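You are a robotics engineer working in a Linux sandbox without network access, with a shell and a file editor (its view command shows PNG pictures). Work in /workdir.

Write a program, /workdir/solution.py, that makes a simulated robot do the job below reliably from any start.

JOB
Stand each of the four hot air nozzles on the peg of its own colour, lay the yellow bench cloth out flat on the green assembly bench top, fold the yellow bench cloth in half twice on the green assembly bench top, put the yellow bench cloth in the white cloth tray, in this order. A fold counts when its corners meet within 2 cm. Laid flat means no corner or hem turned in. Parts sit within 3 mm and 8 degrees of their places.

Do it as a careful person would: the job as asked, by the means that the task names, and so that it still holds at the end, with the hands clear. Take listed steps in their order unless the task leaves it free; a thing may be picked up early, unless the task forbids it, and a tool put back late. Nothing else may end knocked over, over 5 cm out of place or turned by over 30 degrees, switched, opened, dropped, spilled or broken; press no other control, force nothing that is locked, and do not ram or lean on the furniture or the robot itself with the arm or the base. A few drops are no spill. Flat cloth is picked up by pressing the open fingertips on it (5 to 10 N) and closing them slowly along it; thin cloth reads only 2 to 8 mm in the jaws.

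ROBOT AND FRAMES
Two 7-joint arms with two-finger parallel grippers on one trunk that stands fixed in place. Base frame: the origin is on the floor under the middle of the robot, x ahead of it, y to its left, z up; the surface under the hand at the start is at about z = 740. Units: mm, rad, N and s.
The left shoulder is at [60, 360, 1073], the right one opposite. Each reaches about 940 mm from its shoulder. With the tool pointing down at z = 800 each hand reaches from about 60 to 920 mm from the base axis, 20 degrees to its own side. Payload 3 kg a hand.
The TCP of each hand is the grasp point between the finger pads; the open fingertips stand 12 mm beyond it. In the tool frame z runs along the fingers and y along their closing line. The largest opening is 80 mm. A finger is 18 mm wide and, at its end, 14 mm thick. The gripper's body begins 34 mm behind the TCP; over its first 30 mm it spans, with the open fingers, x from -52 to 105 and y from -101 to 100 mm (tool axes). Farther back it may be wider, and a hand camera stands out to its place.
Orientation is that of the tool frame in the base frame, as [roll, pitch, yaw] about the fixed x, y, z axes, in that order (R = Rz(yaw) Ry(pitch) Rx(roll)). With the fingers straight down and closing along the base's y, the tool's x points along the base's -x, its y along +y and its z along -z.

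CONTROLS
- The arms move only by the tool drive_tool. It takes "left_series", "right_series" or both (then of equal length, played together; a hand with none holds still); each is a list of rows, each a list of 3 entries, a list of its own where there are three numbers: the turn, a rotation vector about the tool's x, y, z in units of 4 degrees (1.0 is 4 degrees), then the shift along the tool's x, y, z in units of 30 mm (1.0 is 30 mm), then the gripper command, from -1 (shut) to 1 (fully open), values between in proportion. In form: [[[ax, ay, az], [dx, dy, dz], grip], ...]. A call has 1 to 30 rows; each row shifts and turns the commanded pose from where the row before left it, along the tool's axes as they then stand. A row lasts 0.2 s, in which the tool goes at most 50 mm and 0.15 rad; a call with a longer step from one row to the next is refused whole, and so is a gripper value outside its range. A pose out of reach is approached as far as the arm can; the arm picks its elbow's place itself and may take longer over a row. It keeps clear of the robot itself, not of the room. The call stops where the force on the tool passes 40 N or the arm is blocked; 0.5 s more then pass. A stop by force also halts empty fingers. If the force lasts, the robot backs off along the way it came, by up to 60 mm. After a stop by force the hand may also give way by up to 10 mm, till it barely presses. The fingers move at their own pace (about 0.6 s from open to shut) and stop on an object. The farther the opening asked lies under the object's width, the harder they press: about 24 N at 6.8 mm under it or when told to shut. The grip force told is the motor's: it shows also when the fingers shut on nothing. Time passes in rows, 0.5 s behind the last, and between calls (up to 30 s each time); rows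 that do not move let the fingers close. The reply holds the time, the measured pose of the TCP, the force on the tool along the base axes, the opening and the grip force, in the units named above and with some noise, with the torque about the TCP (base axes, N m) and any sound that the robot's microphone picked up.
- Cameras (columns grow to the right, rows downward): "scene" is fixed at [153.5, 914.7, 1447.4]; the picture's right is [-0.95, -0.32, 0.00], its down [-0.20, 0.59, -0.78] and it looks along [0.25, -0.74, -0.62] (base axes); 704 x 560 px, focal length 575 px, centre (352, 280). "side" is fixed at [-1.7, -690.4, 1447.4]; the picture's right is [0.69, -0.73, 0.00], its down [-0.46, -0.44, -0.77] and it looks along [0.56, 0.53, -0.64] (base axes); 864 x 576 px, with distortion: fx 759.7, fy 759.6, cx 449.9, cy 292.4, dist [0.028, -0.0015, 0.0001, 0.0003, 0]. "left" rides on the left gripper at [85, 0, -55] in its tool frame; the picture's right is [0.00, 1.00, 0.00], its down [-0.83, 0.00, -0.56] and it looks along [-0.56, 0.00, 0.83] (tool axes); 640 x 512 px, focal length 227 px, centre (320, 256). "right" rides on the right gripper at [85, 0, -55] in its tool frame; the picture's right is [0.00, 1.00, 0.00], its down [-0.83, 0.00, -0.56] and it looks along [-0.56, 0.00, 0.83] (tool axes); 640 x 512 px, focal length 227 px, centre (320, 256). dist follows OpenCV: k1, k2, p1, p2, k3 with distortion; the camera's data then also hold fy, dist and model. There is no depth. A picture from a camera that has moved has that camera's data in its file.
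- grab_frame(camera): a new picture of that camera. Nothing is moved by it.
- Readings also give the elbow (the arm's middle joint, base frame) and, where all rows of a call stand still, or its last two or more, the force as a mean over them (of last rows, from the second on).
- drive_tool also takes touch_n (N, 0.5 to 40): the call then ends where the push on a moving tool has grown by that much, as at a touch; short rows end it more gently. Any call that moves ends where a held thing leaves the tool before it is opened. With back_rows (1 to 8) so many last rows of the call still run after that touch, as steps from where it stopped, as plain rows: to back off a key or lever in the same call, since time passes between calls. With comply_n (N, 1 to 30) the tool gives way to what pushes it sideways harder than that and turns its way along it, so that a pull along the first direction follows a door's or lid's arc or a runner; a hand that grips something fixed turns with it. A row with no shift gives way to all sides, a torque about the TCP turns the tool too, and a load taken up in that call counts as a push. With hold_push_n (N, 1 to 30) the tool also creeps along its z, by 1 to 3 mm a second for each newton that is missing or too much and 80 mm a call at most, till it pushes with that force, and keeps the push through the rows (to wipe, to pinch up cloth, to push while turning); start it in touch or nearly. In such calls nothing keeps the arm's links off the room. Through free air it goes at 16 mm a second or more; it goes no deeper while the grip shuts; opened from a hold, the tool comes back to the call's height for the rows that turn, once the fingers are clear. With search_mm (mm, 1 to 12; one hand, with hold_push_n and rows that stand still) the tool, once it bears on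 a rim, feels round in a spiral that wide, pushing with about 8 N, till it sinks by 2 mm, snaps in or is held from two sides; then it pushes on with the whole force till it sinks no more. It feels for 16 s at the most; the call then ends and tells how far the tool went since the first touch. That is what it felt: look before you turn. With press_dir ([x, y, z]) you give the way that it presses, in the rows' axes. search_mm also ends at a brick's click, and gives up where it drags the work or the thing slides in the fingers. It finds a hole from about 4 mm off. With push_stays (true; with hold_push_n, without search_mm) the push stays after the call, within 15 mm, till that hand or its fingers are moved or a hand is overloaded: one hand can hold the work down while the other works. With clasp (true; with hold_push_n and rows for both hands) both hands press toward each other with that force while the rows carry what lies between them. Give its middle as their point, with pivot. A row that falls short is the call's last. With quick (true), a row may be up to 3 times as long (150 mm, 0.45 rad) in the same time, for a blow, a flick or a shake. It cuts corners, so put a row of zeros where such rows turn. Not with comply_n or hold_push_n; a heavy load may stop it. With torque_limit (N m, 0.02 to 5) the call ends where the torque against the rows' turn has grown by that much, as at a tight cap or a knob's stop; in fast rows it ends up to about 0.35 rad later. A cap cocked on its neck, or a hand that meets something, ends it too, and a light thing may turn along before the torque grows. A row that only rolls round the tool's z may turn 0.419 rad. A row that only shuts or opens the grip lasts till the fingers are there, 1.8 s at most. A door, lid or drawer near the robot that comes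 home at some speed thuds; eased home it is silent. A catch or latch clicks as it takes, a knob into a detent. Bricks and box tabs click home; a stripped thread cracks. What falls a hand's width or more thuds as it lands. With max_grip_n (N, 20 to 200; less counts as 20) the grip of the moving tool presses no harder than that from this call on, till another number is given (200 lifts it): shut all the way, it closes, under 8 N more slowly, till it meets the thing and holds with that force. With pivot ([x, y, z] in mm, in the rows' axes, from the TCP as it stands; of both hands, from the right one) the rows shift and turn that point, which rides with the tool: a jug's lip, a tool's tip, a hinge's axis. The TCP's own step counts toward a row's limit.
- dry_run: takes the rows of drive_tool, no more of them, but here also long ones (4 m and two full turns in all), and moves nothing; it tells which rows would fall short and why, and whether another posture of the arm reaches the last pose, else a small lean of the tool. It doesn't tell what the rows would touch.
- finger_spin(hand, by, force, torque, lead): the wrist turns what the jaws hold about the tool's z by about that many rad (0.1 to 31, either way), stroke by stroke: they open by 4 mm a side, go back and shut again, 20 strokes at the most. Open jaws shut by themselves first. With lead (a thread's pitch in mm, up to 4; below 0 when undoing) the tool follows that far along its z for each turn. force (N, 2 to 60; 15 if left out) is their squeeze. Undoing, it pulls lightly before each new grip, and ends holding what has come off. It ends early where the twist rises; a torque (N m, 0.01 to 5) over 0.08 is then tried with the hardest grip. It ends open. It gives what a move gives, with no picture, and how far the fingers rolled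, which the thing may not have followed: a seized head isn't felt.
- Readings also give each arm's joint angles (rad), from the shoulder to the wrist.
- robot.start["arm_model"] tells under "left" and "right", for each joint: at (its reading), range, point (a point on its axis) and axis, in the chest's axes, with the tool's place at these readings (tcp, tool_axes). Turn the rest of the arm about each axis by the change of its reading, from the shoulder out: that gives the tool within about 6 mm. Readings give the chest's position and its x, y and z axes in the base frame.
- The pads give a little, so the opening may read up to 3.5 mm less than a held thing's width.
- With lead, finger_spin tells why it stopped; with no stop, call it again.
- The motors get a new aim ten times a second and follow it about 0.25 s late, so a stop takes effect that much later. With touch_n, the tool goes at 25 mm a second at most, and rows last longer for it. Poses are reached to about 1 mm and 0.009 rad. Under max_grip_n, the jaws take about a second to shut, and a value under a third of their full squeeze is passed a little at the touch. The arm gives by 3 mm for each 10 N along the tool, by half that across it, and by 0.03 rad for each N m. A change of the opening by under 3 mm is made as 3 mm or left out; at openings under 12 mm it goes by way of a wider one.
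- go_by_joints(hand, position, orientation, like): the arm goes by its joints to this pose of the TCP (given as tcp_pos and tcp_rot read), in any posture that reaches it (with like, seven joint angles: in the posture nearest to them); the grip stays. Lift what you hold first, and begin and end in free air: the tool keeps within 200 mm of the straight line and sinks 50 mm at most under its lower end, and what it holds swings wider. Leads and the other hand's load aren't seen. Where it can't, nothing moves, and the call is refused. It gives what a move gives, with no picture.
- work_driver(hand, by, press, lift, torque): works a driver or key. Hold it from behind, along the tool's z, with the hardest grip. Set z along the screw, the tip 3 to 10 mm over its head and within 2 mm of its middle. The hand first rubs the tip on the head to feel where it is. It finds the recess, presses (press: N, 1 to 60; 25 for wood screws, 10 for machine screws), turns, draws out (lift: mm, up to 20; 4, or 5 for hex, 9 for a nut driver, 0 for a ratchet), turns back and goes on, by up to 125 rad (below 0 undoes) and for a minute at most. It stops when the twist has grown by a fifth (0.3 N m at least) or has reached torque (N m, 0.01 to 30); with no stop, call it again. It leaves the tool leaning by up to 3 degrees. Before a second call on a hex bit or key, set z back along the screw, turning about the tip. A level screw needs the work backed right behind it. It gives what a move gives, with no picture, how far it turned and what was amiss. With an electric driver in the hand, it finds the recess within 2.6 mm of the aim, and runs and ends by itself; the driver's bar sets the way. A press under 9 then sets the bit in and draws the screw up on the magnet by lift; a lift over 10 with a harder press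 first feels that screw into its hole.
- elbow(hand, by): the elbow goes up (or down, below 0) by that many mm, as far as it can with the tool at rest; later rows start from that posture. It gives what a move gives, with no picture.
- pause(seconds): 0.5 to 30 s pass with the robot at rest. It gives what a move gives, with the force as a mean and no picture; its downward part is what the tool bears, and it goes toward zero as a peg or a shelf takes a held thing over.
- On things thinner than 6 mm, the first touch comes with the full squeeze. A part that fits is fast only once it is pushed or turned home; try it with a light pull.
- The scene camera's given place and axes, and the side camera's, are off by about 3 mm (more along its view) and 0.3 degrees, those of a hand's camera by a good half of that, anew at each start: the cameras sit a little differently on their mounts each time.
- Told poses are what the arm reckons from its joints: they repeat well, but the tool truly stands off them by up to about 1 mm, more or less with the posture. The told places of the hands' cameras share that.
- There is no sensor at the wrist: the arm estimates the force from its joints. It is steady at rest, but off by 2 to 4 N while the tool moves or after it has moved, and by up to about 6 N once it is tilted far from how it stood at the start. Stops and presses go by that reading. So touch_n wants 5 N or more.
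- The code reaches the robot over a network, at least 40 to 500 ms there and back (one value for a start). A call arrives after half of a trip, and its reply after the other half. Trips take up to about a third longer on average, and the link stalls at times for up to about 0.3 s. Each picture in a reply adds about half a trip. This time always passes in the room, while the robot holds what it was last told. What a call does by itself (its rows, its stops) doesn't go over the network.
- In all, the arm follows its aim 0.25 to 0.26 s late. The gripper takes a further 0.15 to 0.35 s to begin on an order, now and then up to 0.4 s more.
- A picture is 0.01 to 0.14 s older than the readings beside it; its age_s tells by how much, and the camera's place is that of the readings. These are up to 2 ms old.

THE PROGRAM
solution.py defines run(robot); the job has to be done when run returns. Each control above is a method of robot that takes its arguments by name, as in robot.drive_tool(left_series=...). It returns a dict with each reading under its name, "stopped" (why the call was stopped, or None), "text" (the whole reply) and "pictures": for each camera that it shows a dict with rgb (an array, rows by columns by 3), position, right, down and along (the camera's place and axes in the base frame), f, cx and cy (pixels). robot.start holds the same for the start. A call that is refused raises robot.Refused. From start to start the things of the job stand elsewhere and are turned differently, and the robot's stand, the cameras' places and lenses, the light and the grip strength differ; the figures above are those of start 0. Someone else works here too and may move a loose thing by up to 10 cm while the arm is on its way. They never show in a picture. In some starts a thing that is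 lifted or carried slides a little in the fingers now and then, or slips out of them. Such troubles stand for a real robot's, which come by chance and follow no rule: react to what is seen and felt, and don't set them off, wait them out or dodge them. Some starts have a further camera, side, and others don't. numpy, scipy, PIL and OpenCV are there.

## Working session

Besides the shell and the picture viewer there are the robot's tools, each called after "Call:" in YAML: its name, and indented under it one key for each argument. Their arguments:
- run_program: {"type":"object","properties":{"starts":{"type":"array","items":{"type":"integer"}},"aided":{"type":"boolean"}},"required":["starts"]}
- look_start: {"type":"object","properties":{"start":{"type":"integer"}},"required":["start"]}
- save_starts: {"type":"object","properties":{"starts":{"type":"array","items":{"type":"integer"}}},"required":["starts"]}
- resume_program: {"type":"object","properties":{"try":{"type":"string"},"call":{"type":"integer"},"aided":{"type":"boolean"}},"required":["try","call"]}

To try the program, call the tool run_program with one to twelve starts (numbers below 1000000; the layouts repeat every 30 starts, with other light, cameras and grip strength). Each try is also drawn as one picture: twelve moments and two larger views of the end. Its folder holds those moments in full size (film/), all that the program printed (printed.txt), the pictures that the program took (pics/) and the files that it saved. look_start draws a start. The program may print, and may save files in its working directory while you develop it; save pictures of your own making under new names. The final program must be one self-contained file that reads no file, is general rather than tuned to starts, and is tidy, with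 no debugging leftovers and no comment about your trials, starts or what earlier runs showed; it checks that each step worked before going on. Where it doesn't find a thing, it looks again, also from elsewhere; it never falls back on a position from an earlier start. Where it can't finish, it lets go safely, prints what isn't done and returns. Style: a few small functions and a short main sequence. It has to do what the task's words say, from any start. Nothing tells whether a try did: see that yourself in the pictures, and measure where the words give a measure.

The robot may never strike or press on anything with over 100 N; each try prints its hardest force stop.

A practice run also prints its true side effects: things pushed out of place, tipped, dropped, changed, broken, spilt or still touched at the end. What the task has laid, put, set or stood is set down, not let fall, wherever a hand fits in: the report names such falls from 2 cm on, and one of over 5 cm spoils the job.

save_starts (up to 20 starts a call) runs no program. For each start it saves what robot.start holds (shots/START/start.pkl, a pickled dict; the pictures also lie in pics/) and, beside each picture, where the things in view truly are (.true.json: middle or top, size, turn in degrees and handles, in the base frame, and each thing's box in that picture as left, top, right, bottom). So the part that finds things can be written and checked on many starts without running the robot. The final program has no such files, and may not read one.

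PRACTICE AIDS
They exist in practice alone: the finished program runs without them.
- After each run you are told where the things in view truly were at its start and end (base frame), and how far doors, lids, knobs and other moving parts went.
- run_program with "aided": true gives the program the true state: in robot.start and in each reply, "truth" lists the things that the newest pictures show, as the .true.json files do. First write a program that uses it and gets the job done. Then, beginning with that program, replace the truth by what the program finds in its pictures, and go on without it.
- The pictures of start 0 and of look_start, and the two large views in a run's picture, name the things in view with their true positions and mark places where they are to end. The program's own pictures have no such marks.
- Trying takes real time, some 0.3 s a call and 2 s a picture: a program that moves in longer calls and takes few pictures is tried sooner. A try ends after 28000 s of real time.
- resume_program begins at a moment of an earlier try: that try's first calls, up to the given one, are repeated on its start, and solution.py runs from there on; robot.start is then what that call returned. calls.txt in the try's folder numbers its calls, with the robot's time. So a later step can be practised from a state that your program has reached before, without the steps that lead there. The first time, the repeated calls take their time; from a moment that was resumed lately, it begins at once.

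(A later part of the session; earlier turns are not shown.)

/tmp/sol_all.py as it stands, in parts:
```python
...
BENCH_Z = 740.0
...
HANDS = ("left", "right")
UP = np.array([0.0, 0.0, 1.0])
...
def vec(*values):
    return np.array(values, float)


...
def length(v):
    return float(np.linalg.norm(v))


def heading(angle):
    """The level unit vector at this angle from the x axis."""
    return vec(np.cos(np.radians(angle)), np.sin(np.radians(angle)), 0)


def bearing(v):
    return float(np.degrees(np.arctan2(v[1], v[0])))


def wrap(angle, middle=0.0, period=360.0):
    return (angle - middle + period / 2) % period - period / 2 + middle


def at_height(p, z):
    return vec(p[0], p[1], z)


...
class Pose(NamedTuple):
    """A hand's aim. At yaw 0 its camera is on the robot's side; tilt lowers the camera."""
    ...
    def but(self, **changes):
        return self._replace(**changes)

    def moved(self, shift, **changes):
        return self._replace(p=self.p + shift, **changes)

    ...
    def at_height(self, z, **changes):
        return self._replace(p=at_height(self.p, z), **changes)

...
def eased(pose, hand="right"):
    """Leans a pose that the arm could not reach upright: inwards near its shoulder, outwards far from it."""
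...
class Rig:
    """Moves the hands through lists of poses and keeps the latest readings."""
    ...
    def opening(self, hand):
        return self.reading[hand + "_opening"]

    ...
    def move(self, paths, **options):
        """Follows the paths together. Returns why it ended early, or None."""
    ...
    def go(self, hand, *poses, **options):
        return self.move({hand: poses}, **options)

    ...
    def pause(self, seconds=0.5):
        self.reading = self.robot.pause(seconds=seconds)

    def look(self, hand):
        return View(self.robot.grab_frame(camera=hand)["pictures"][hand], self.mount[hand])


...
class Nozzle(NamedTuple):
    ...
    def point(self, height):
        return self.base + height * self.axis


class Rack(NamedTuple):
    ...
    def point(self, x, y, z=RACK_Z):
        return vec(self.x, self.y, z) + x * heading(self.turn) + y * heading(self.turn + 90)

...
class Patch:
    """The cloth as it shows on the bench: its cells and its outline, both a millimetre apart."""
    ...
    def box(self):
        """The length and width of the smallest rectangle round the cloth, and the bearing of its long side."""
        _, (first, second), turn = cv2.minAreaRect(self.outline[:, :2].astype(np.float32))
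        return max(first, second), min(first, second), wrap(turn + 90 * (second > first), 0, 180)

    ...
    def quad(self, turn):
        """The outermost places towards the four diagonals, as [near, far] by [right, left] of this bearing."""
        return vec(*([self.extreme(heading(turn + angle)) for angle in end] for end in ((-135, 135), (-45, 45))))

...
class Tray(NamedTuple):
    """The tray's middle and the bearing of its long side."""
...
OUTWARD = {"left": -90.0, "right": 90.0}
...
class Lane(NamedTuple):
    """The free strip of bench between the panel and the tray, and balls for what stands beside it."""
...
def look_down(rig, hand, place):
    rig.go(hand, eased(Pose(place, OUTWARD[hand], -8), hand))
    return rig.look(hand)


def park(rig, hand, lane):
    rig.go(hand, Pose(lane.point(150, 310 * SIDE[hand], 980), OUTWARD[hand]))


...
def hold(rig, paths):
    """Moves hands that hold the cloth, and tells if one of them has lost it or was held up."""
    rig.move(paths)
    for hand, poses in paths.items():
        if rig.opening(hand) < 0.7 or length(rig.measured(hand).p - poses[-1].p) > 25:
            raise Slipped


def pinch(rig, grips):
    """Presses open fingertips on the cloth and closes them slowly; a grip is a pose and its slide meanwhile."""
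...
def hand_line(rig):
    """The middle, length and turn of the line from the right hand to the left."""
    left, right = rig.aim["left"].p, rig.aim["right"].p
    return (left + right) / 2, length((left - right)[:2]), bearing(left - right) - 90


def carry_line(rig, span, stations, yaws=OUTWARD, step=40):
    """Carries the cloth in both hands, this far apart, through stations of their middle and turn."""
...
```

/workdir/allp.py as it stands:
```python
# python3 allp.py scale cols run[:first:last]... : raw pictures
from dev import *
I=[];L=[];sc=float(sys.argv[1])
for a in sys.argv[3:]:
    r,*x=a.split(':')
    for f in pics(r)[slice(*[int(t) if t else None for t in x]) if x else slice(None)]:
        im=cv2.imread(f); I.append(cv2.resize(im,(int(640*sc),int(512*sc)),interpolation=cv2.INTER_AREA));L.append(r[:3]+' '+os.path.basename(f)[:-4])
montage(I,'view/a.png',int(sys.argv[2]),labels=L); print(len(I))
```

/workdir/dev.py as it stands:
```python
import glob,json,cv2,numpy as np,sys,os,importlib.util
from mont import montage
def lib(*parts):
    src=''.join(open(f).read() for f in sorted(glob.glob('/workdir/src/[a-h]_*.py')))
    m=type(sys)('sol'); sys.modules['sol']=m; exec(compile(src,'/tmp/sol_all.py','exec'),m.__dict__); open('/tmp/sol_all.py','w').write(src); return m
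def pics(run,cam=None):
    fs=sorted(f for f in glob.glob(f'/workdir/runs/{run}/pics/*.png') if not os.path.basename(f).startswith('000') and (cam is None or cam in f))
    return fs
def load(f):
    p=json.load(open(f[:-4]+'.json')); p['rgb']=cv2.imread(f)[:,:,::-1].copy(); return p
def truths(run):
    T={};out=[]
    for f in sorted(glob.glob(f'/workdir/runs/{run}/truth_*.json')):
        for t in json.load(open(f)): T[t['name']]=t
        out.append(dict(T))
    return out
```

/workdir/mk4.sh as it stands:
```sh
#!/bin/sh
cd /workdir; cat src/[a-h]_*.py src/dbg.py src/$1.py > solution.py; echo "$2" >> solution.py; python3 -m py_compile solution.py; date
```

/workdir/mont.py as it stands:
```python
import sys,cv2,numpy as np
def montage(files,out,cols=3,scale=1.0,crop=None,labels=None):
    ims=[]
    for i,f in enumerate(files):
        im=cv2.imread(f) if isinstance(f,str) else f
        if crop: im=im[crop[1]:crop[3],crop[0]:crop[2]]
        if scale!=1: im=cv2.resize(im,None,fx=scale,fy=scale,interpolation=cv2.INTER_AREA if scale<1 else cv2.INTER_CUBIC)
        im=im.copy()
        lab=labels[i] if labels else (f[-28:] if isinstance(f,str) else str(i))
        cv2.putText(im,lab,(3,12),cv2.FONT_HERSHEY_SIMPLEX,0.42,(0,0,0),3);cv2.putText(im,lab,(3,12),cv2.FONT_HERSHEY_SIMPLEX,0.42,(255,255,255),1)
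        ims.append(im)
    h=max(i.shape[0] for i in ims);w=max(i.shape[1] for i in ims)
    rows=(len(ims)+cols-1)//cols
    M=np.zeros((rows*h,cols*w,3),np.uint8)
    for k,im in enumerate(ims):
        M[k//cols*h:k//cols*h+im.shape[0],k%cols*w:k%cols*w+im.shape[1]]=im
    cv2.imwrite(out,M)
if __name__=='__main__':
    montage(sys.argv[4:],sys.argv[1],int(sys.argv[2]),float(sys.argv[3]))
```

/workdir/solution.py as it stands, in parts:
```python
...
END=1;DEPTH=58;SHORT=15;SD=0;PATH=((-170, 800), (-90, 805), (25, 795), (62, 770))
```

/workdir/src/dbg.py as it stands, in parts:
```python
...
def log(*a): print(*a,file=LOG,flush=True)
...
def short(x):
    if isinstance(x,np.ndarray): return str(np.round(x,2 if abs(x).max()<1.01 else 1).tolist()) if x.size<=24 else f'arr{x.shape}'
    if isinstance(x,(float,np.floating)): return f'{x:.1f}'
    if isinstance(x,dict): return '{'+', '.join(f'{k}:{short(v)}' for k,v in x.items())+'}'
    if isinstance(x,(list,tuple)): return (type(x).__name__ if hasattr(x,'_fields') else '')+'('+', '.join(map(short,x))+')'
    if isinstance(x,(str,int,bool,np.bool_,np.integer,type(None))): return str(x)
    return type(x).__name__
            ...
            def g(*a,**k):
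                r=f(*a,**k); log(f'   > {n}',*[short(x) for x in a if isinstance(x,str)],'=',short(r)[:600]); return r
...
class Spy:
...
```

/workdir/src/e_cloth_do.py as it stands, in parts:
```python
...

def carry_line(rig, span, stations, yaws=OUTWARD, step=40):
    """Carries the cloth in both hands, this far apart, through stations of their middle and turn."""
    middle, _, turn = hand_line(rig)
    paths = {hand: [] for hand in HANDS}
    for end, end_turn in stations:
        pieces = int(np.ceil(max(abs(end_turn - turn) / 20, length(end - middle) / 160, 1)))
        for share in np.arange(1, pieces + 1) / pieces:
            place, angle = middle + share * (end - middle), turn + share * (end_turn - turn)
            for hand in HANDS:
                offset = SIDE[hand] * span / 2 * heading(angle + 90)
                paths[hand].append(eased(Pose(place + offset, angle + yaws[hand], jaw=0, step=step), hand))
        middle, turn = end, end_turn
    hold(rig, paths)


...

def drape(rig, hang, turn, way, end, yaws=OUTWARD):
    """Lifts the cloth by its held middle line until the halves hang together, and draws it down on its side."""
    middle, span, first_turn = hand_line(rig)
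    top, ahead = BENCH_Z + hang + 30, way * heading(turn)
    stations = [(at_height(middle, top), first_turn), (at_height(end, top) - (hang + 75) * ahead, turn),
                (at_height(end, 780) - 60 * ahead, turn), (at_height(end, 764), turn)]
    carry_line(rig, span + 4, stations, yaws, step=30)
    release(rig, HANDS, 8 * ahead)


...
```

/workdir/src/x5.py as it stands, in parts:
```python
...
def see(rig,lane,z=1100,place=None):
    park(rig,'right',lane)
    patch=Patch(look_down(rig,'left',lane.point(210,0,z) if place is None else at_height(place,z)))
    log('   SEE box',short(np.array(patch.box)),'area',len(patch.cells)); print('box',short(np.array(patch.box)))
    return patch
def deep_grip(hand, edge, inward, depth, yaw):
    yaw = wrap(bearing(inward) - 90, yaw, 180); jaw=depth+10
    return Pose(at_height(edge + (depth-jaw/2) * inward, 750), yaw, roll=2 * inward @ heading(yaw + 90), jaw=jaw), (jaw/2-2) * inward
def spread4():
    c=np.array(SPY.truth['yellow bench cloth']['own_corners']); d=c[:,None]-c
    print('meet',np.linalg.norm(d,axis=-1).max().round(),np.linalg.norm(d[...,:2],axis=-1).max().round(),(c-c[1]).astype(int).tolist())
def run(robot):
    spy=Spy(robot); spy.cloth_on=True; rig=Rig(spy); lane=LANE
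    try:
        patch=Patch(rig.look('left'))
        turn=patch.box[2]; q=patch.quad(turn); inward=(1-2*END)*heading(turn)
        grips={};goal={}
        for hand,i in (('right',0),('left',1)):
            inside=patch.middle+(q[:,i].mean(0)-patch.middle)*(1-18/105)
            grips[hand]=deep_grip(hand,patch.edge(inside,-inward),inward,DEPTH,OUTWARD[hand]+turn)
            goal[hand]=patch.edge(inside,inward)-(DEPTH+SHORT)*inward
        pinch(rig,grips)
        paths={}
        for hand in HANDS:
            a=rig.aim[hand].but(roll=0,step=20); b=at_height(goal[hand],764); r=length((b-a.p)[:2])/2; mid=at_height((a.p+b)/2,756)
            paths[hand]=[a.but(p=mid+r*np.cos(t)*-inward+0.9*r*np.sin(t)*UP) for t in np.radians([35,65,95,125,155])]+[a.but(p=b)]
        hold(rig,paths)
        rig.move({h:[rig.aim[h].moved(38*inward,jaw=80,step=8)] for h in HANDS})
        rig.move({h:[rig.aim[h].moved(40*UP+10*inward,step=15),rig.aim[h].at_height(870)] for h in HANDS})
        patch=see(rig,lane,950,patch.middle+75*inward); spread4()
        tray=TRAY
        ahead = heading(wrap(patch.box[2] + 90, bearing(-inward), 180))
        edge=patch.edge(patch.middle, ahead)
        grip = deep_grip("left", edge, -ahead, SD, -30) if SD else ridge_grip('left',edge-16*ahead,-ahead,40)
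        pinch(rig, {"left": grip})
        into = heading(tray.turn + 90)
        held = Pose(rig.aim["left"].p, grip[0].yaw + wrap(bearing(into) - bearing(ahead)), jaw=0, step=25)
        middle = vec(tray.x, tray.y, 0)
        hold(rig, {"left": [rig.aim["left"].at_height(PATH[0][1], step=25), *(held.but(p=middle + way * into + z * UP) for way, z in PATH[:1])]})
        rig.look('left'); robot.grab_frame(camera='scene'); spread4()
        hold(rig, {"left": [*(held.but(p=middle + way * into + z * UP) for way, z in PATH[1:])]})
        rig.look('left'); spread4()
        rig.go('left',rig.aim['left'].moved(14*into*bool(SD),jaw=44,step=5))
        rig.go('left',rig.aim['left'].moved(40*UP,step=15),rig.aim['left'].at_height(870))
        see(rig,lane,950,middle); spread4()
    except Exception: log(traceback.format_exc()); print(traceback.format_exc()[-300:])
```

Call:
resume_program:
  try: "017_start1"
  call: 116
  aided: true

```text
start 1: the program ran to its end; ended at 335 s after 15 calls; force stops 0; side effects: none; picture: runs/028_start1/film.png
truly, at the start (base frame, mm): fine nozzle middle [445.0, -275.0, 769.0], turned -131.0 degrees; small nozzle middle [525.0, -153.0, 751.0], turned 10.0 degrees; medium nozzle middle [432.0, -446.0, 751.0], turned 22.0 degrees; wide nozzle middle [495.0, -309.0, 769.0], turned 55.0 degrees; yellow bench cloth middle [530.0, 33.0, 761.0], its own corners [[588.0, 73.0, 741.0], [611.0, -3.0, 754.0], [488.0, -30.0, 763.0], [553.0, 161.0, 741.0]], 18% lying open; green assembly bench top top [700.0, 60.0, 740.0], turned -90.0 degrees; white cloth tray top [619.0, 380.0, 744.0], turned 87.0 degrees; nozzle rack middle [585.0, -300.0, 760.0], turned -90.0 degrees; nozzle panel middle [535.0, -300.0, 744.0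], turned -90.0 degrees; cloth tray middle [619.0, 380.0, 755.0], turned -93.0 degrees
truly, at the end (base frame, mm): fine nozzle middle [445.0, -275.0, 769.0], turned -131.0 degrees; small nozzle middle [515.0, -153.0, 751.0], turned 27.0 degrees; medium nozzle middle [432.0, -446.0, 751.0], turned 22.0 degrees; wide nozzle middle [495.0, -309.0, 769.0], turned 55.0 degrees; yellow bench cloth middle [522.0, 6.0, 744.0], its own corners [[524.0, -103.0, 762.0], [517.0, -113.0, 745.0], [512.0, -120.0, 747.0], [522.0, -103.0, 763.0]], 26% lying open; green assembly bench top top [700.0, 60.0, 740.0], turned -90.0 degrees; white cloth tray top [619.0, 380.0, 744.0], turned 87.0 degrees; nozzle rack middle [585.0, -300.0, 760.0], turned -90.0 degrees; nozzle panel middle [535.0, -300.0, 744.0], turned -90.0 degrees; cloth tray middle [619.0, 380.0, 755.0], turned -93.0 degrees
box [215.2, 157.6, -56.6]
meet 26.0 17.0 [[3, 9, 20], [0, 0, 0], [-4, -7, 1], [3, 9, 18]]
^^^^^^^^^^^^^^^^^^^
  File "solution.py", line 854, in pinch
    hold(rig, {hand: [rig.aim[hand].moved(25 * UP, step=13)] for hand in grips})
    ~~~~^^^^^^^^^^^^^^^^^^^^^^^^^^^^^^^^^^^^^^^^^^^^^^^^^^^^^^^^^^^^^^^^^^^^^^^^
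  File "solution.py", line 838, in hold
    raise Slipped
<run_path>.Slipped
```

```bash
cd /workdir && python3 allp.py 0.5 5 027_start1:2: 028_start1:2:
```

```text
6
```

View /workdir/view/a.png

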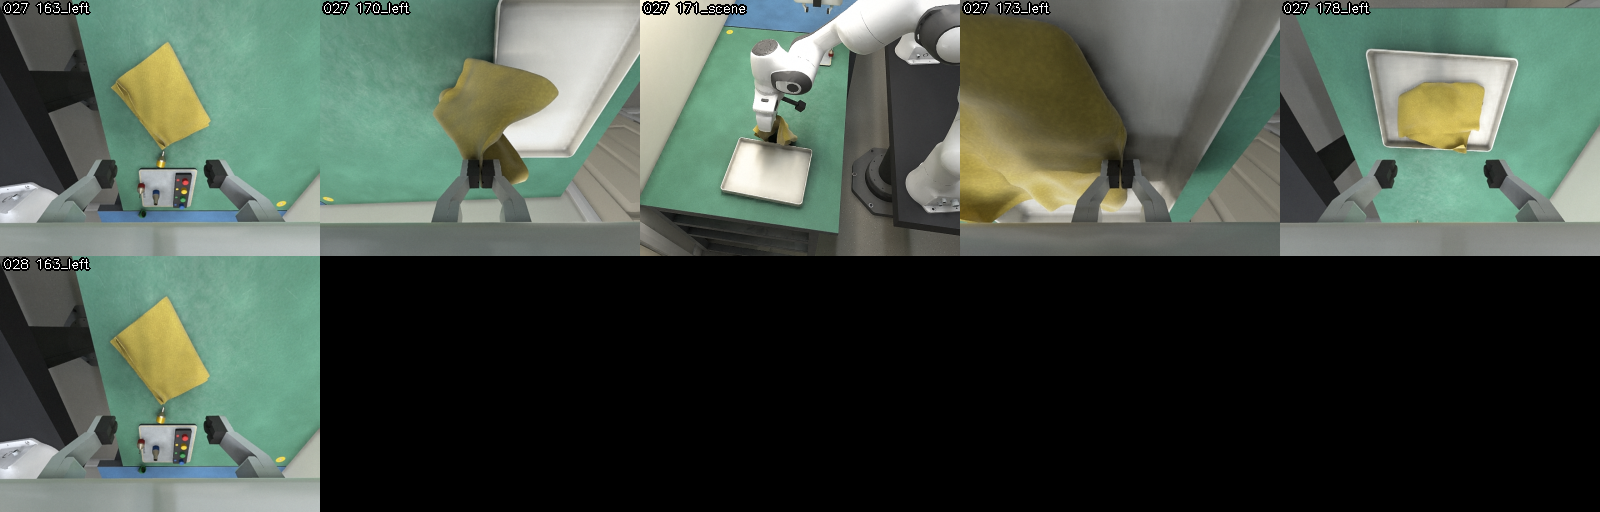

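```bash
cd /workdir && cut -c8-170 runs/028_start1/log.txt | head -19 | tail -9
```

```text
#11 pic left cloth [[520, -105, 765], [517, -114, 745], [513, -121, 746], [520, -105, 763]] 0.27
box [215.2, 157.6, -56.6] area 32702
#12 t=328.1 drive  |l [568.6, 37.3, 784.4] F[1.9, -0.9, -0.2] o39.6 
#13 t=330.2 drive  |l [568.7, 35.8, 757.1] F[-2.4, -0.1, 12.9] o39.9 
#14 t=334.0 drive  |l [568.8, 36.1, 756.0] F[1.0, 3.0, 12.5] o0.0 
#15 t=335.2 drive LEFT-TOOL row 2 ( |l [567.2, 36.1, 775.2] F[1.5, -1.5, -2.1] o0.0 
ck (most recent call last):
"solution.py", line 1128, in run
ch(rig, {"left": grip})
```

```bash
cd /workdir && python3 - <<'EOF'
from dev import *
I=[]
for f,b in (('026_start1/pics/157_right.png',(200,420,180,480)),('026_start1/pics/159_right.png',(200,420,180,480)),('026_start1/pics/162_right.png',(200,420,180,480)),('028_start1/pics/163_left.png',(90,310,150,450))):
    im=cv2.imread('runs/'+f)[b[0]:b[1],b[2]:b[3]]; I.append(cv2.resize(im,None,fx=2.2,fy=2.2,interpolation=cv2.INTER_CUBIC))
montage(I,'view/a.png',2,labels=['']*4)
EOF
```

```text
(no output)
```

View /workdir/view/a.png

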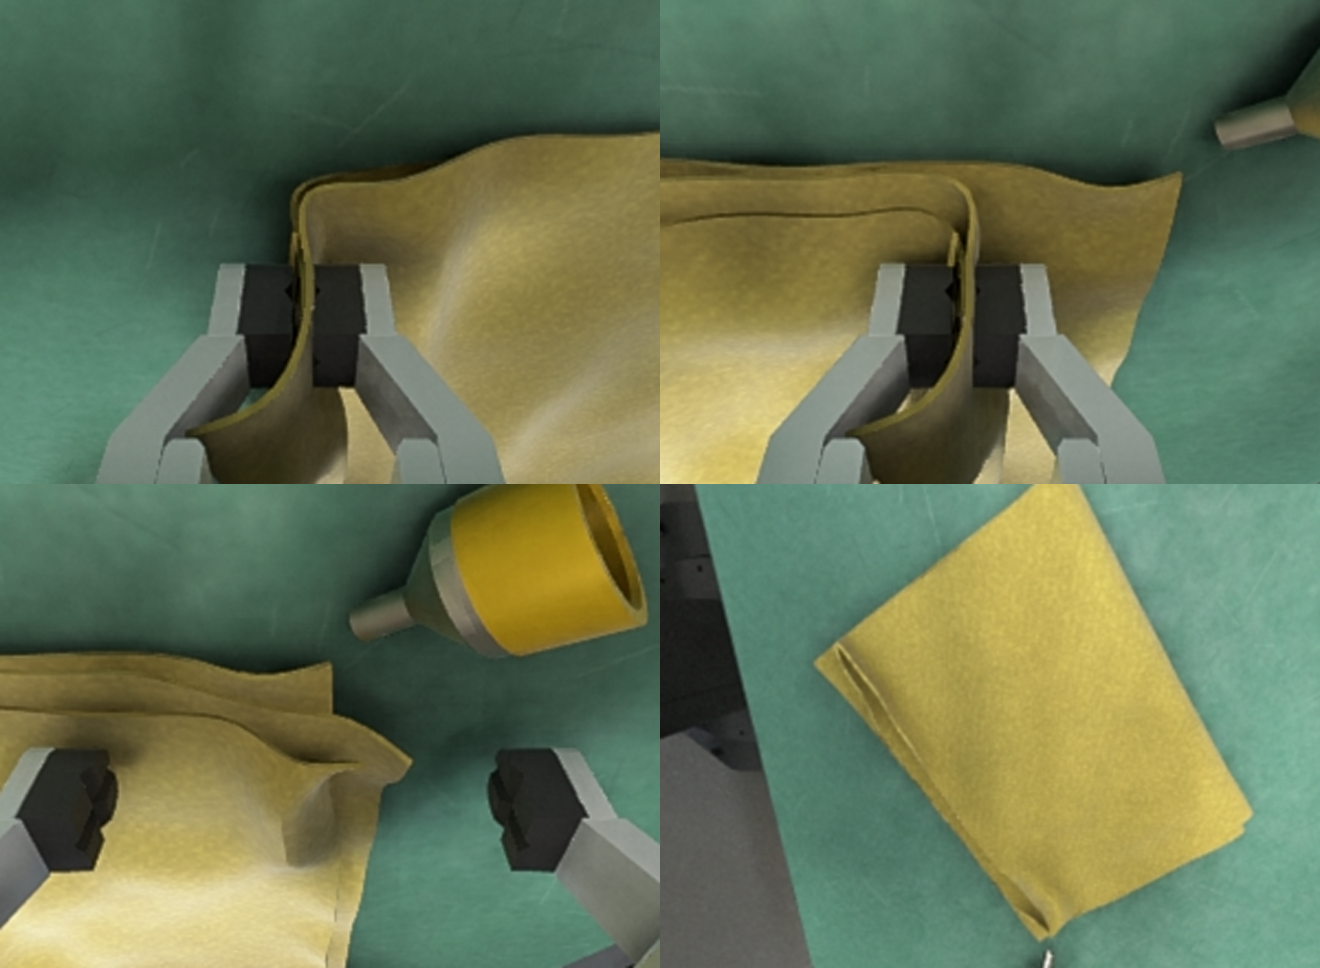

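```bash
cd /workdir && python3 - <<'EOF'
s=open('src/x5.py').read()
s=s.replace("(1-18/105)","(1-INS[i]/105)")
i=s.index("        tray=TRAY"); j=s.index("    except Exception")
s=s[:i]+'''        if PAT:
            rig.pause(8); rig.look('left'); spread4()
            c=patch.quad(turn)[1-END,0]; a=heading(turn+90)
            p=Pose(at_height(c+12*a-14*inward,752),turn+90,jaw=0)
            park(rig,'left',lane)
            rig.go('right',p.at_height(850),p.at_height(790),p.but(step=8)); rig.pause(2); rig.look('right'); spread4()
            rig.go('right',p.at_height(800,step=10),p.at_height(860)); rig.look('right'); spread4(); park(rig,'right',lane)
        tray=TRAY
        ahead = heading(wrap(patch.box[2] + 90, bearing(-inward), 180)); side=heading(bearing(ahead)+90)
        edge=patch.edge(patch.middle+85*side, ahead)
        grip = deep_grip("left", edge, -ahead, 34, -30)
        pinch(rig, {"left": grip})
        ex,ey=heading(tray.turn),heading(tray.turn+90); middle=vec(tray.x,tray.y,0)
        y0=grip[0].yaw-bearing(ahead)
        path=[Pose(middle+x*ex+y*ey+z*UP,y0+tray.turn+th,jaw=0,step=25) for x,y,z,th in PATH]
        hold(rig,{'left':[eased(p,'left') for p in path[:2]]}); rig.look('left'); spread4()
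        hold(rig,{'left':[eased(p,'left') for p in path[2:]]}); rig.look('left'); spread4()
        rig.go('left',rig.aim['left'].but(jaw=26,step=5),rig.aim['left'].but(jaw=26,step=5))
        rig.go('left',rig.aim['left'].moved(40*UP,step=15),rig.aim['left'].at_height(870))
        see(rig,lane,950,middle); spread4()
'''+s[j:]
open('src/x5.py','w').write(s)
EOF
./mk4.sh x5 "END=1;DEPTH=58;SHORT=10;INS=(36,18);PAT=1;PATH=((190,-290,780,-20),(185,-135,803,45),(-40,25,803,85),(-95,52,768,90))"
```

```text
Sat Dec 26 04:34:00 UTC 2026
```

Call:
resume_program:
  try: "017_start1"
  call: 116
  aided: true

```text
start 1: the program ran to its end; ended at 375 s after 34 calls; force stops 0; side effects: none; picture: runs/029_start1/film.png
truly, at the start (base frame, mm): fine nozzle middle [445.0, -275.0, 769.0], turned -131.0 degrees; small nozzle middle [525.0, -153.0, 751.0], turned 10.0 degrees; medium nozzle middle [432.0, -446.0, 751.0], turned 22.0 degrees; wide nozzle middle [495.0, -309.0, 769.0], turned 55.0 degrees; yellow bench cloth middle [530.0, 33.0, 761.0], its own corners [[588.0, 73.0, 741.0], [611.0, -3.0, 754.0], [488.0, -30.0, 763.0], [553.0, 161.0, 741.0]], 18% lying open; green assembly bench top top [700.0, 60.0, 740.0], turned -90.0 degrees; white cloth tray top [619.0, 380.0, 744.0], turned 87.0 degrees; nozzle rack middle [585.0, -300.0, 760.0], turned -90.0 degrees; nozzle panel middle [535.0, -300.0, 744.0], turned -90.0 degrees; cloth tray middle [619.0, 380.0, 755.0], turned -93.0 degrees
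truly, at the end (base frame, mm): fine nozzle middle [445.0, -275.0, 769.0], turned -131.0 degrees; small nozzle middle [515.0, -153.0, 751.0], turned 27.0 degrees; medium nozzle middle [432.0, -446.0, 751.0], turned 22.0 degrees; wide nozzle middle [495.0, -309.0, 769.0], turned 55.0 degrees; yellow bench cloth middle [604.0, 375.0, 748.0], its own corners [[698.0, 310.0, 766.0], [699.0, 300.0, 750.0], [699.0, 294.0, 753.0], [690.0, 309.0, 766.0]], 26% lying open; green assembly bench top top [700.0, 60.0, 740.0], turned -90.0 degrees; white cloth tray top [619.0, 380.0, 744.0], turned 87.0 degrees; cloth tray middle [619.0, 380.0, 755.0], turned -93.0 degrees; nozzle rack middle [585.0, -300.0, 760.0], turned -90.0 degrees; nozzle panel middle [535.0, -300.0, 744.0], turned -90.0 degrees
box [218.1, 156.6, -56.6]
meet 33.0 23.0 [[10, 14, 25], [0, 0, 0], [-4, -4, 1], [4, 5, 20]]
meet 33.0 23.0 [[10, 14, 25], [0, 0, 0], [-4, -4, 1], [4, 5, 20]]
meet 21.0 21.0 [[10, 8, 3], [0, 0, 0], [-4, -4, 1], [3, 16, 4]]
meet 23.0 18.0 [[8, 4, 11], [0, 0, 0], [-4, -4, 2], [3, 13, 16]]
meet 24.0 19.0 [[9, 1, 11], [0, 0, 0], [-5, -4, 1], [6, 11, 16]]
meet 21.0 16.0 [[0, 9, 16], [0, 0, 0], [1, -6, 3], [-8, 7, 17]]
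box [219.0, 162.0, -3.9]
meet 22.0 17.0 [[-1, 10, 16], [0, 0, 0], [0, -6, 3], [-9, 9, 16]]
```

```bash
cd /workdir && python3 allp.py 0.6 4 029_start1:2:
```

```text
7
```

View /workdir/view/a.png

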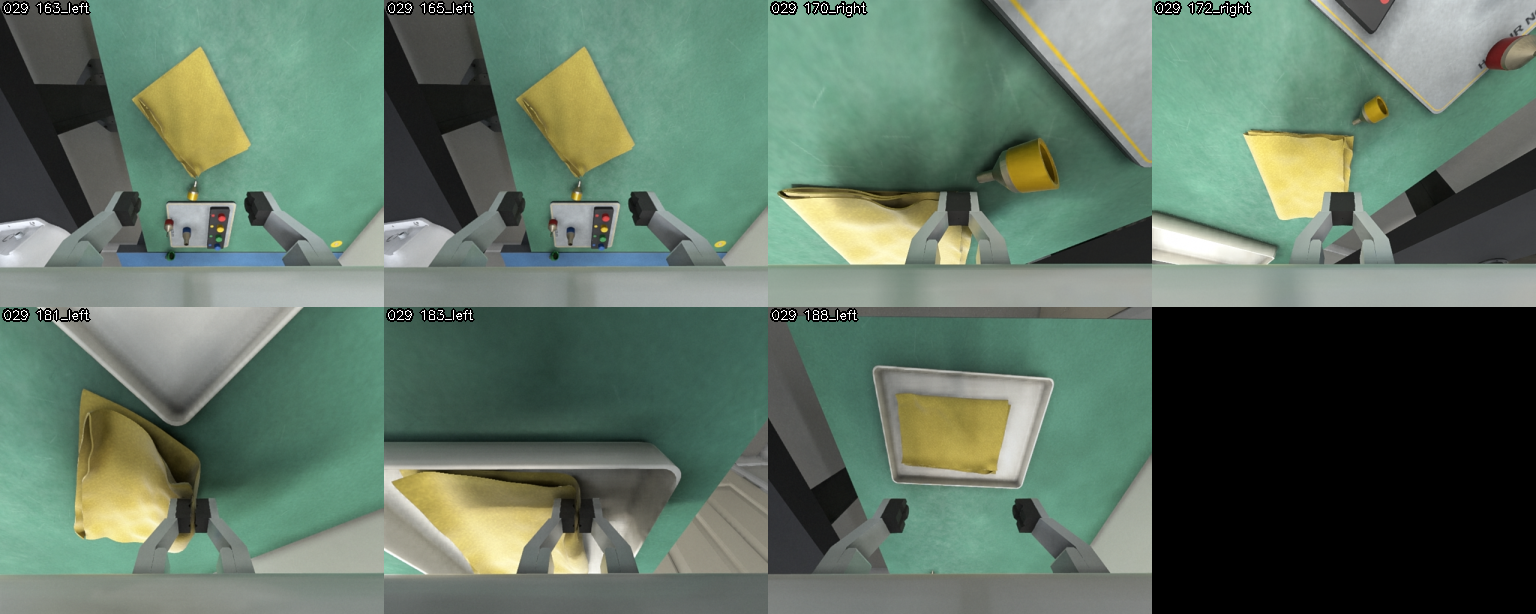

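```bash
cd /workdir && cat > src/x6.py <<'EOF'
LANE=Lane(372.,32.,np.array([[0,0,-999,1.]])); TRAY=Tray(619,380,-3)
def see(rig,lane,z=1100,place=None):
    park(rig,'right',lane)
    patch=Patch(look_down(rig,'left',lane.point(210,0,z) if place is None else at_height(place,z)))
    log('   SEE box',short(np.array(patch.box)),'area',len(patch.cells)); print('box',short(np.array(patch.box)))
    return patch
def deep_grip(hand, edge, inward, depth, yaw):
    yaw = wrap(bearing(inward) - 90, yaw, 180); jaw=depth+10
    return Pose(at_height(edge + (depth-jaw/2) * inward, 750), yaw, roll=2 * inward @ heading(yaw + 90), jaw=jaw), (jaw/2-2) * inward
def spread4(turn):
    c=np.array(SPY.truth['yellow bench cloth']['own_corners']); d=c[:,None]-c
    print('meet',np.linalg.norm(d,axis=-1).max().round(),np.linalg.norm(d[...,:2],axis=-1).max().round(),((c-c[1])@vec(heading(turn),heading(turn+90),UP).T).round().astype(int).tolist())
def run(robot):
    spy=Spy(robot); spy.cloth_on=True; rig=Rig(spy); lane=LANE
    try:
        patch=Patch(rig.look('left'))
        turn=patch.box[2]; q=patch.quad(turn); inward=heading(turn)
        grips={}
        for hand,i in (('right',0),('left',1)):
            inside=patch.middle+(q[:,i].mean(0)-patch.middle)*(1-INS[i]/105)
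            grips[hand]=deep_grip(hand,patch.edge(inside,-inward),inward,DEPTH,OUTWARD[hand]+turn)
        pinch(rig,grips); print(rig.opening('left'),rig.opening('right'))
        middle,span,first=hand_line(rig); hang=300-DEPTH; top=BENCH_Z+hang+35; ahead=heading(TURN); end=lane.point(310,70)
        carry_line(rig,span+2,[(at_height(middle+70*inward,top),first),(at_height(end,top)-(hang+60)*ahead,TURN),(at_height(end,780)-60*ahead,TURN),(at_height(end,768),TURN)],step=30)
        rig.look('right'); spread4(TURN)
        r=150-DEPTH-SHORT/2; mid=at_height(end-r*ahead,756)
        carry_line(rig,span+2,[(mid+r*np.cos(t)*ahead+0.9*r*np.sin(t)*UP,TURN) for t in np.radians([35,65,95,125,155])]+[(at_height(end-2*r*ahead,760),TURN)],step=20)
        rig.look('right'); spread4(TURN)
        rig.move({h:[rig.aim[h].moved(-38*ahead,jaw=80,step=8)] for h in HANDS})
        rig.look('right')
        rig.move({h:[rig.aim[h].moved(40*UP,step=15),rig.aim[h].at_height(870)] for h in HANDS})
        patch=see(rig,lane,950,end-170*ahead); spread4(TURN)
    except Exception: log(traceback.format_exc()); print(traceback.format_exc()[-300:])
EOF
./mk4.sh x6 "DEPTH=58;SHORT=3;INS=(22,18);TURN=40"
```

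```text
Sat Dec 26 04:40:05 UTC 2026
```

Call:
resume_program:
  try: "017_start1"
  call: 116
  aided: true

```text
start 1: the program ran to its end; ended at 316 s after 6 calls; force stops 0; side effects: bench cloth is still touched; picture: runs/030_start1/film.png
truly, at the start (base frame, mm): fine nozzle middle [445.0, -275.0, 769.0], turned -131.0 degrees; small nozzle middle [525.0, -153.0, 751.0], turned 10.0 degrees; medium nozzle middle [432.0, -446.0, 751.0], turned 22.0 degrees; wide nozzle middle [495.0, -309.0, 769.0], turned 55.0 degrees; yellow bench cloth middle [530.0, 33.0, 761.0], its own corners [[588.0, 73.0, 741.0], [611.0, -3.0, 754.0], [488.0, -30.0, 763.0], [553.0, 161.0, 741.0]], 18% lying open; green assembly bench top top [700.0, 60.0, 740.0], turned -90.0 degrees; white cloth tray top [619.0, 380.0, 744.0], turned 87.0 degrees; nozzle rack middle [585.0, -300.0, 760.0], turned -90.0 degrees; nozzle panel middle [535.0, -300.0, 744.0], turned -90.0 degrees; cloth tray middle [619.0, 380.0, 755.0], turned -93.0 degrees
truly, at the end (base frame, mm): fine nozzle middle [445.0, -275.0, 769.0], turned -131.0 degrees; small nozzle middle [515.0, -153.0, 751.0], turned 27.0 degrees; medium nozzle middle [432.0, -446.0, 751.0], turned 22.0 degrees; wide nozzle middle [495.0, -309.0, 769.0], turned 55.0 degrees; yellow bench cloth middle [470.0, -67.0, 893.0], its own corners [[532.0, -126.0, 741.0], [526.0, -148.0, 1005.0], [528.0, -150.0, 1018.0], [532.0, -144.0, 751.0]], 4% lying open; green assembly bench top top [700.0, 60.0, 740.0], turned -90.0 degrees; white cloth tray top [619.0, 380.0, 744.0], turned 87.0 degrees; nozzle rack middle [585.0, -300.0, 760.0], turned -90.0 degrees; nozzle panel middle [535.0, -300.0, 744.0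], turned -90.0 degrees
4.2 3.9
^^^^^^^^^^^^^^^^^^^^^^^^^^^^^^^^^^^^^^^^^^^^^^^^^^^^^^^^^^^^^^^^^^^^^^^^^^^^^^^^^^^^^^^^^^^^^^^^^^^^^^^^^^^^^^^^^^^^^^^^^^^^^^^^^^^^^^
  File "solution.py", line 893, in carry_line
    hold(rig, paths)
    ~~~~^^^^^^^^^^^^
  File "solution.py", line 838, in hold
    raise Slipped
<run_path>.Slipped
```

```bash
cd /workdir && python3 allp.py 0.6 4 030_start1:2:
```

```text
Traceback (most recent call last):
  File "/workdir/allp.py", line 8, in <module>
    montage(I,'view/a.png',int(sys.argv[2]),labels=L); print(len(I))
    ~~~~~~~^^^^^^^^^^^^^^^^^^^^^^^^^^^^^^^^^^^^^^^^^^
  File "/workdir/mont.py", line 12, in montage
    h=max(i.shape[0] for i in ims);w=max(i.shape[1] for i in ims)
ValueError: max() iterable argument is empty
```

```bash
cd /workdir && cut -c8-420 runs/030_start1/log.txt | head -7
```

```text
#1 pic left cloth [[755, 51, 741], [512, -118, 745], [509, -125, 747], [751, 45, 741]] 0.51
#2 t=306.3 drive  |l [418.2, 43.8, 785.7] F[2.1, -1.2, -0.5] o66.9 |r [509.9, -96.8, 784.4] F[0.1, 1.6, -0.8] o66.9 
#3 t=308.4 drive  |l [418.2, 43.8, 753.4] F[0.7, 1.1, 9.1] o66.9 |r [510.1, -96.8, 753.6] F[-0.5, -0.3, 10.5] o66.9 
#4 t=311.0 drive  |l [445.2, 59.5, 754.0] F[-0.1, -4.2, 8.7] o4.2 |r [536.5, -78.7, 754.3] F[-3.1, -2.2, 13.0] o4.2 
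#5 t=312.1 drive  |l [444.6, 61.5, 775.1] F[1.6, -1.6, -0.8] o4.2 |r [535.8, -78.4, 774.1] F[1.0, 1.3, -0.4] o3.9 
#6 t=315.9 drive  |l [423.2, 3.4, 1017.1] F[3.8, -3.6, -2.2] o4.2 |r [518.6, -137.2, 1015.6] F[-0.9, 3.9, 0.9] o3.9 {'left hand out of reach, approached as far as the arm can': 'row 15 (row 15: the arm would meet the other arm; short by 14.0 mm and 0.017 rad)'}
ck (most recent call last):
```

```bash
cd /workdir && sed -i 's/def carry_line(rig, span, stations, yaws=OUTWARD, step=40):/def carry_line(rig, span, stations, tilt=0, step=40):/; s/angle + yaws\[hand\], jaw=0, step=step/angle + OUTWARD[hand], tilt, jaw=0, step=step/; s/def drape(rig, hang, turn, way, end, yaws=OUTWARD):/def drape(rig, hang, turn, way, end):/; s/carry_line(rig, span + 4, stations, yaws, step=30)/carry_line(rig, span + 4, stations, step=30)/' src/e_cloth_do.py && sed -i 's/(at_height(end,768),TURN)\],step=30)/(at_height(end,768),TURN)],9,step=30)/' src/x6.py && ./mk4.sh x6 "DEPTH=58;SHORT=3;INS=(20,16);TURN=30"
```

```text
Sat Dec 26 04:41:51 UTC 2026
```

Call:
resume_program:
  try: "017_start1"
  call: 116
  aided: true

```text
start 1: the program ran to its end; ended at 334 s after 17 calls; force stops 0; side effects: none; picture: runs/031_start1/film.png
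truly, at the start (base frame, mm): fine nozzle middle [445.0, -275.0, 769.0], turned -131.0 degrees; small nozzle middle [525.0, -153.0, 751.0], turned 10.0 degrees; medium nozzle middle [432.0, -446.0, 751.0], turned 22.0 degrees; wide nozzle middle [495.0, -309.0, 769.0], turned 55.0 degrees; yellow bench cloth middle [530.0, 33.0, 761.0], its own corners [[588.0, 73.0, 741.0], [611.0, -3.0, 754.0], [488.0, -30.0, 763.0], [553.0, 161.0, 741.0]], 18% lying open; green assembly bench top top [700.0, 60.0, 740.0], turned -90.0 degrees; white cloth tray top [619.0, 380.0, 744.0], turned 87.0 degrees; nozzle rack middle [585.0, -300.0, 760.0], turned -90.0 degrees; nozzle panel middle [535.0, -300.0, 744.0], turned -90.0 degrees; cloth tray middle [619.0, 380.0, 755.0], turned -93.0 degrees
truly, at the end (base frame, mm): fine nozzle middle [445.0, -275.0, 769.0], turned -131.0 degrees; small nozzle middle [515.0, -153.0, 751.0], turned 27.0 degrees; medium nozzle middle [432.0, -446.0, 751.0], turned 22.0 degrees; wide nozzle middle [495.0, -309.0, 769.0], turned 55.0 degrees; yellow bench cloth middle [538.0, 23.0, 746.0], its own corners [[491.0, -99.0, 743.0], [556.0, -75.0, 744.0], [555.0, -87.0, 754.0], [519.0, -103.0, 742.0]], 29% lying open; green assembly bench top top [700.0, 60.0, 740.0], turned -90.0 degrees; white cloth tray top [619.0, 380.0, 744.0], turned 87.0 degrees; nozzle rack middle [585.0, -300.0, 760.0], turned -90.0 degrees; nozzle panel middle [535.0, -300.0, 744.0], turned -90.0 degrees; cloth tray middle [619.0, 380.0, 755.0], turned -93.0 degrees
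4.2 4.2
meet 266.0 265.0 [[-264, 10, -13], [0, 0, 0], [0, -14, 8], [-242, -7, -13]]
meet 88.0 87.0 [[-83, 12, -5], [0, 0, 0], [1, -13, 9], [-61, -5, -6]]
box [231.9, 178.6, -62.0]
meet 69.0 69.0 [[-68, 12, -1], [0, 0, 0], [-7, -10, 10], [-46, -6, -2]]
```

```bash
cd /workdir && python3 allp.py 0.6 4 031_start1:2:
```

```text
4
```

View /workdir/view/a.png

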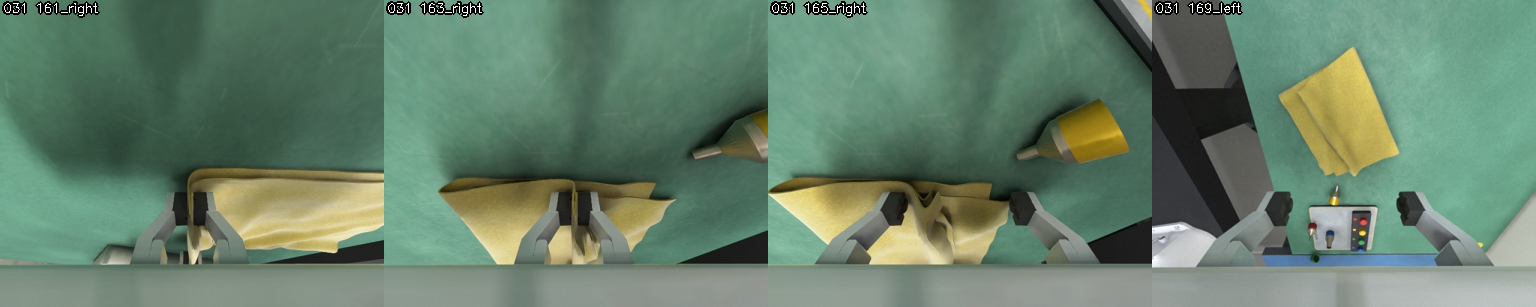

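```bash
cd /workdir && python3 - <<'EOF'
s=open('src/x6.py').read()
i=s.index("def run(robot):")
s=s[:i]+'''def fold2(rig,patch):
        turn=patch.box[2]; q=patch.quad(turn); inward=(1-2*END)*heading(turn)
        grips={};goal={}
        for hand,i in (('right',0),('left',1)):
            inside=patch.middle+(q[:,i].mean(0)-patch.middle)*(1-INS[i]/105)
            grips[hand]=deep_grip(hand,patch.edge(inside,-inward),inward,DEPTH,OUTWARD[hand]+turn)
            goal[hand]=patch.edge(inside,inward)-(DEPTH+SHORT)*inward
        pinch(rig,grips); print(rig.opening('left'),rig.opening('right'))
        paths={}
        for hand in HANDS:
            a=rig.aim[hand].but(roll=0,step=30); b=at_height(goal[hand],764); r=length((b-a.p)[:2])/2; mid=at_height((a.p+b)/2,756)
            paths[hand]=[a.but(p=mid+r*np.cos(t)*-inward+0.9*r*np.sin(t)*UP) for t in np.radians([40,70,100,130,160])]+[a.but(p=b)]
        hold(rig,paths)
        rig.move({h:[rig.aim[h].moved(38*inward,jaw=80,step=8),rig.aim[h].moved(48*inward+40*UP,jaw=80,step=15),rig.aim[h].moved(48*inward,jaw=80).at_height(850)] for h in HANDS})
        rig.look('right'); spread4(bearing(inward))
        return goal,inward,turn
def run(robot):
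    spy=Spy(robot); spy.cloth_on=True; rig=Rig(spy); lane=LANE
    try:
        patch=Patch(rig.look('left'))
        goal,inward,turn=fold2(rig,patch)
        p={h:Pose(at_height(goal[h]+(DEPTH-8)*inward,752),turn+OUTWARD[h],jaw=0) for h in HANDS}
        for wait in WAITS:
            rig.move({h:[g.at_height(800),g.at_height(780),g.but(step=8)] for h,g in p.items()}); rig.pause(wait)
            rig.move({h:[g.at_height(800,step=10),g.at_height(850)] for h,g in p.items()}); rig.look('right'); spread4(bearing(inward))
    except Exception: log(traceback.format_exc()); print(traceback.format_exc()[-300:])
'''
open('src/x6.py','w').write(s)
EOF
./mk4.sh x6 "END=1;DEPTH=58;SHORT=6;INS=(18,18);WAITS=(0.5,0.5,4,15)"
```

```text
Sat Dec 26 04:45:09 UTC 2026
```

Call:
resume_program:
  try: "017_start1"
  call: 116
  aided: true

```text
start 1: the program ran to its end; ended at 360 s after 24 calls; force stops 0; side effects: none; picture: runs/032_start1/film.png
truly, at the start (base frame, mm): fine nozzle middle [445.0, -275.0, 769.0], turned -131.0 degrees; small nozzle middle [525.0, -153.0, 751.0], turned 10.0 degrees; medium nozzle middle [432.0, -446.0, 751.0], turned 22.0 degrees; wide nozzle middle [495.0, -309.0, 769.0], turned 55.0 degrees; yellow bench cloth middle [530.0, 33.0, 761.0], its own corners [[588.0, 73.0, 741.0], [611.0, -3.0, 754.0], [488.0, -30.0, 763.0], [553.0, 161.0, 741.0]], 18% lying open; green assembly bench top top [700.0, 60.0, 740.0], turned -90.0 degrees; white cloth tray top [619.0, 380.0, 744.0], turned 87.0 degrees; nozzle rack middle [585.0, -300.0, 760.0], turned -90.0 degrees; nozzle panel middle [535.0, -300.0, 744.0], turned -90.0 degrees; cloth tray middle [619.0, 380.0, 755.0], turned -93.0 degrees
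truly, at the end (base frame, mm): fine nozzle middle [445.0, -275.0, 769.0], turned -131.0 degrees; small nozzle middle [515.0, -153.0, 751.0], turned 27.0 degrees; medium nozzle middle [432.0, -446.0, 751.0], turned 22.0 degrees; wide nozzle middle [495.0, -309.0, 769.0], turned 55.0 degrees; yellow bench cloth middle [515.0, 4.0, 745.0], its own corners [[514.0, -112.0, 753.0], [518.0, -113.0, 743.0], [515.0, -120.0, 745.0], [507.0, -115.0, 757.0]], 26% lying open; green assembly bench top top [700.0, 60.0, 740.0], turned -90.0 degrees; white cloth tray top [619.0, 380.0, 744.0], turned 87.0 degrees; nozzle panel middle [535.0, -300.0, 744.0], turned -90.0 degrees; nozzle rack middle [585.0, -300.0, 760.0], turned -90.0 degrees; cloth tray middle [619.0, 380.0, 755.0], turned -93.0 degrees
6.3 3.6
meet 21.0 9.0 [[1, -3, 15], [0, 0, 0], [7, 3, 3], [3, -4, 20]]
meet 17.0 10.0 [[2, -3, 9], [0, 0, 0], [6, 4, 1], [9, -5, 14]]
meet 18.0 11.0 [[3, -3, 9], [0, 0, 0], [6, 4, 1], [10, -5, 14]]
meet 18.0 11.0 [[3, -3, 10], [0, 0, 0], [6, 4, 1], [10, -5, 14]]
meet 18.0 11.0 [[3, -3, 10], [0, 0, 0], [6, 4, 2], [10, -5, 14]]
```

```bash
cd /workdir && ./mk4.sh x6 "END=1;DEPTH=46;SHORT=6;INS=(18,18);WAITS=(3,)"
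```

```text
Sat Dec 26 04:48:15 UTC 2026
```

Call:
resume_program:
  try: "017_start1"
  call: 116
  aided: true

```text
start 1: the program ran to its end; ended at 328 s after 12 calls; force stops 0; side effects: none; picture: runs/033_start1/film.png
truly, at the start (base frame, mm): fine nozzle middle [445.0, -275.0, 769.0], turned -131.0 degrees; small nozzle middle [525.0, -153.0, 751.0], turned 10.0 degrees; medium nozzle middle [432.0, -446.0, 751.0], turned 22.0 degrees; wide nozzle middle [495.0, -309.0, 769.0], turned 55.0 degrees; yellow bench cloth middle [530.0, 33.0, 761.0], its own corners [[588.0, 73.0, 741.0], [611.0, -3.0, 754.0], [488.0, -30.0, 763.0], [553.0, 161.0, 741.0]], 18% lying open; green assembly bench top top [700.0, 60.0, 740.0], turned -90.0 degrees; white cloth tray top [619.0, 380.0, 744.0], turned 87.0 degrees; nozzle rack middle [585.0, -300.0, 760.0], turned -90.0 degrees; nozzle panel middle [535.0, -300.0, 744.0], turned -90.0 degrees; cloth tray middle [619.0, 380.0, 755.0], turned -93.0 degrees
truly, at the end (base frame, mm): fine nozzle middle [445.0, -275.0, 769.0], turned -131.0 degrees; small nozzle middle [515.0, -153.0, 751.0], turned 27.0 degrees; medium nozzle middle [432.0, -446.0, 751.0], turned 22.0 degrees; wide nozzle middle [495.0, -309.0, 769.0], turned 55.0 degrees; yellow bench cloth middle [514.0, 2.0, 745.0], its own corners [[516.0, -113.0, 756.0], [516.0, -115.0, 743.0], [512.0, -120.0, 744.0], [511.0, -109.0, 755.0]], 27% lying open; green assembly bench top top [700.0, 60.0, 740.0], turned -90.0 degrees; white cloth tray top [619.0, 380.0, 744.0], turned 87.0 degrees; nozzle panel middle [535.0, -300.0, 744.0], turned -90.0 degrees; nozzle rack middle [585.0, -300.0, 760.0], turned -90.0 degrees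; cloth tray middle [619.0, 380.0, 755.0], turned -93.0 degrees
8.7 3.0
meet 17.0 11.0 [[-1, -2, 16], [0, 0, 0], [7, 3, 2], [0, -6, 14]]
meet 16.0 11.0 [[-1, -2, 13], [0, 0, 0], [6, 2, 1], [1, -8, 12]]
```

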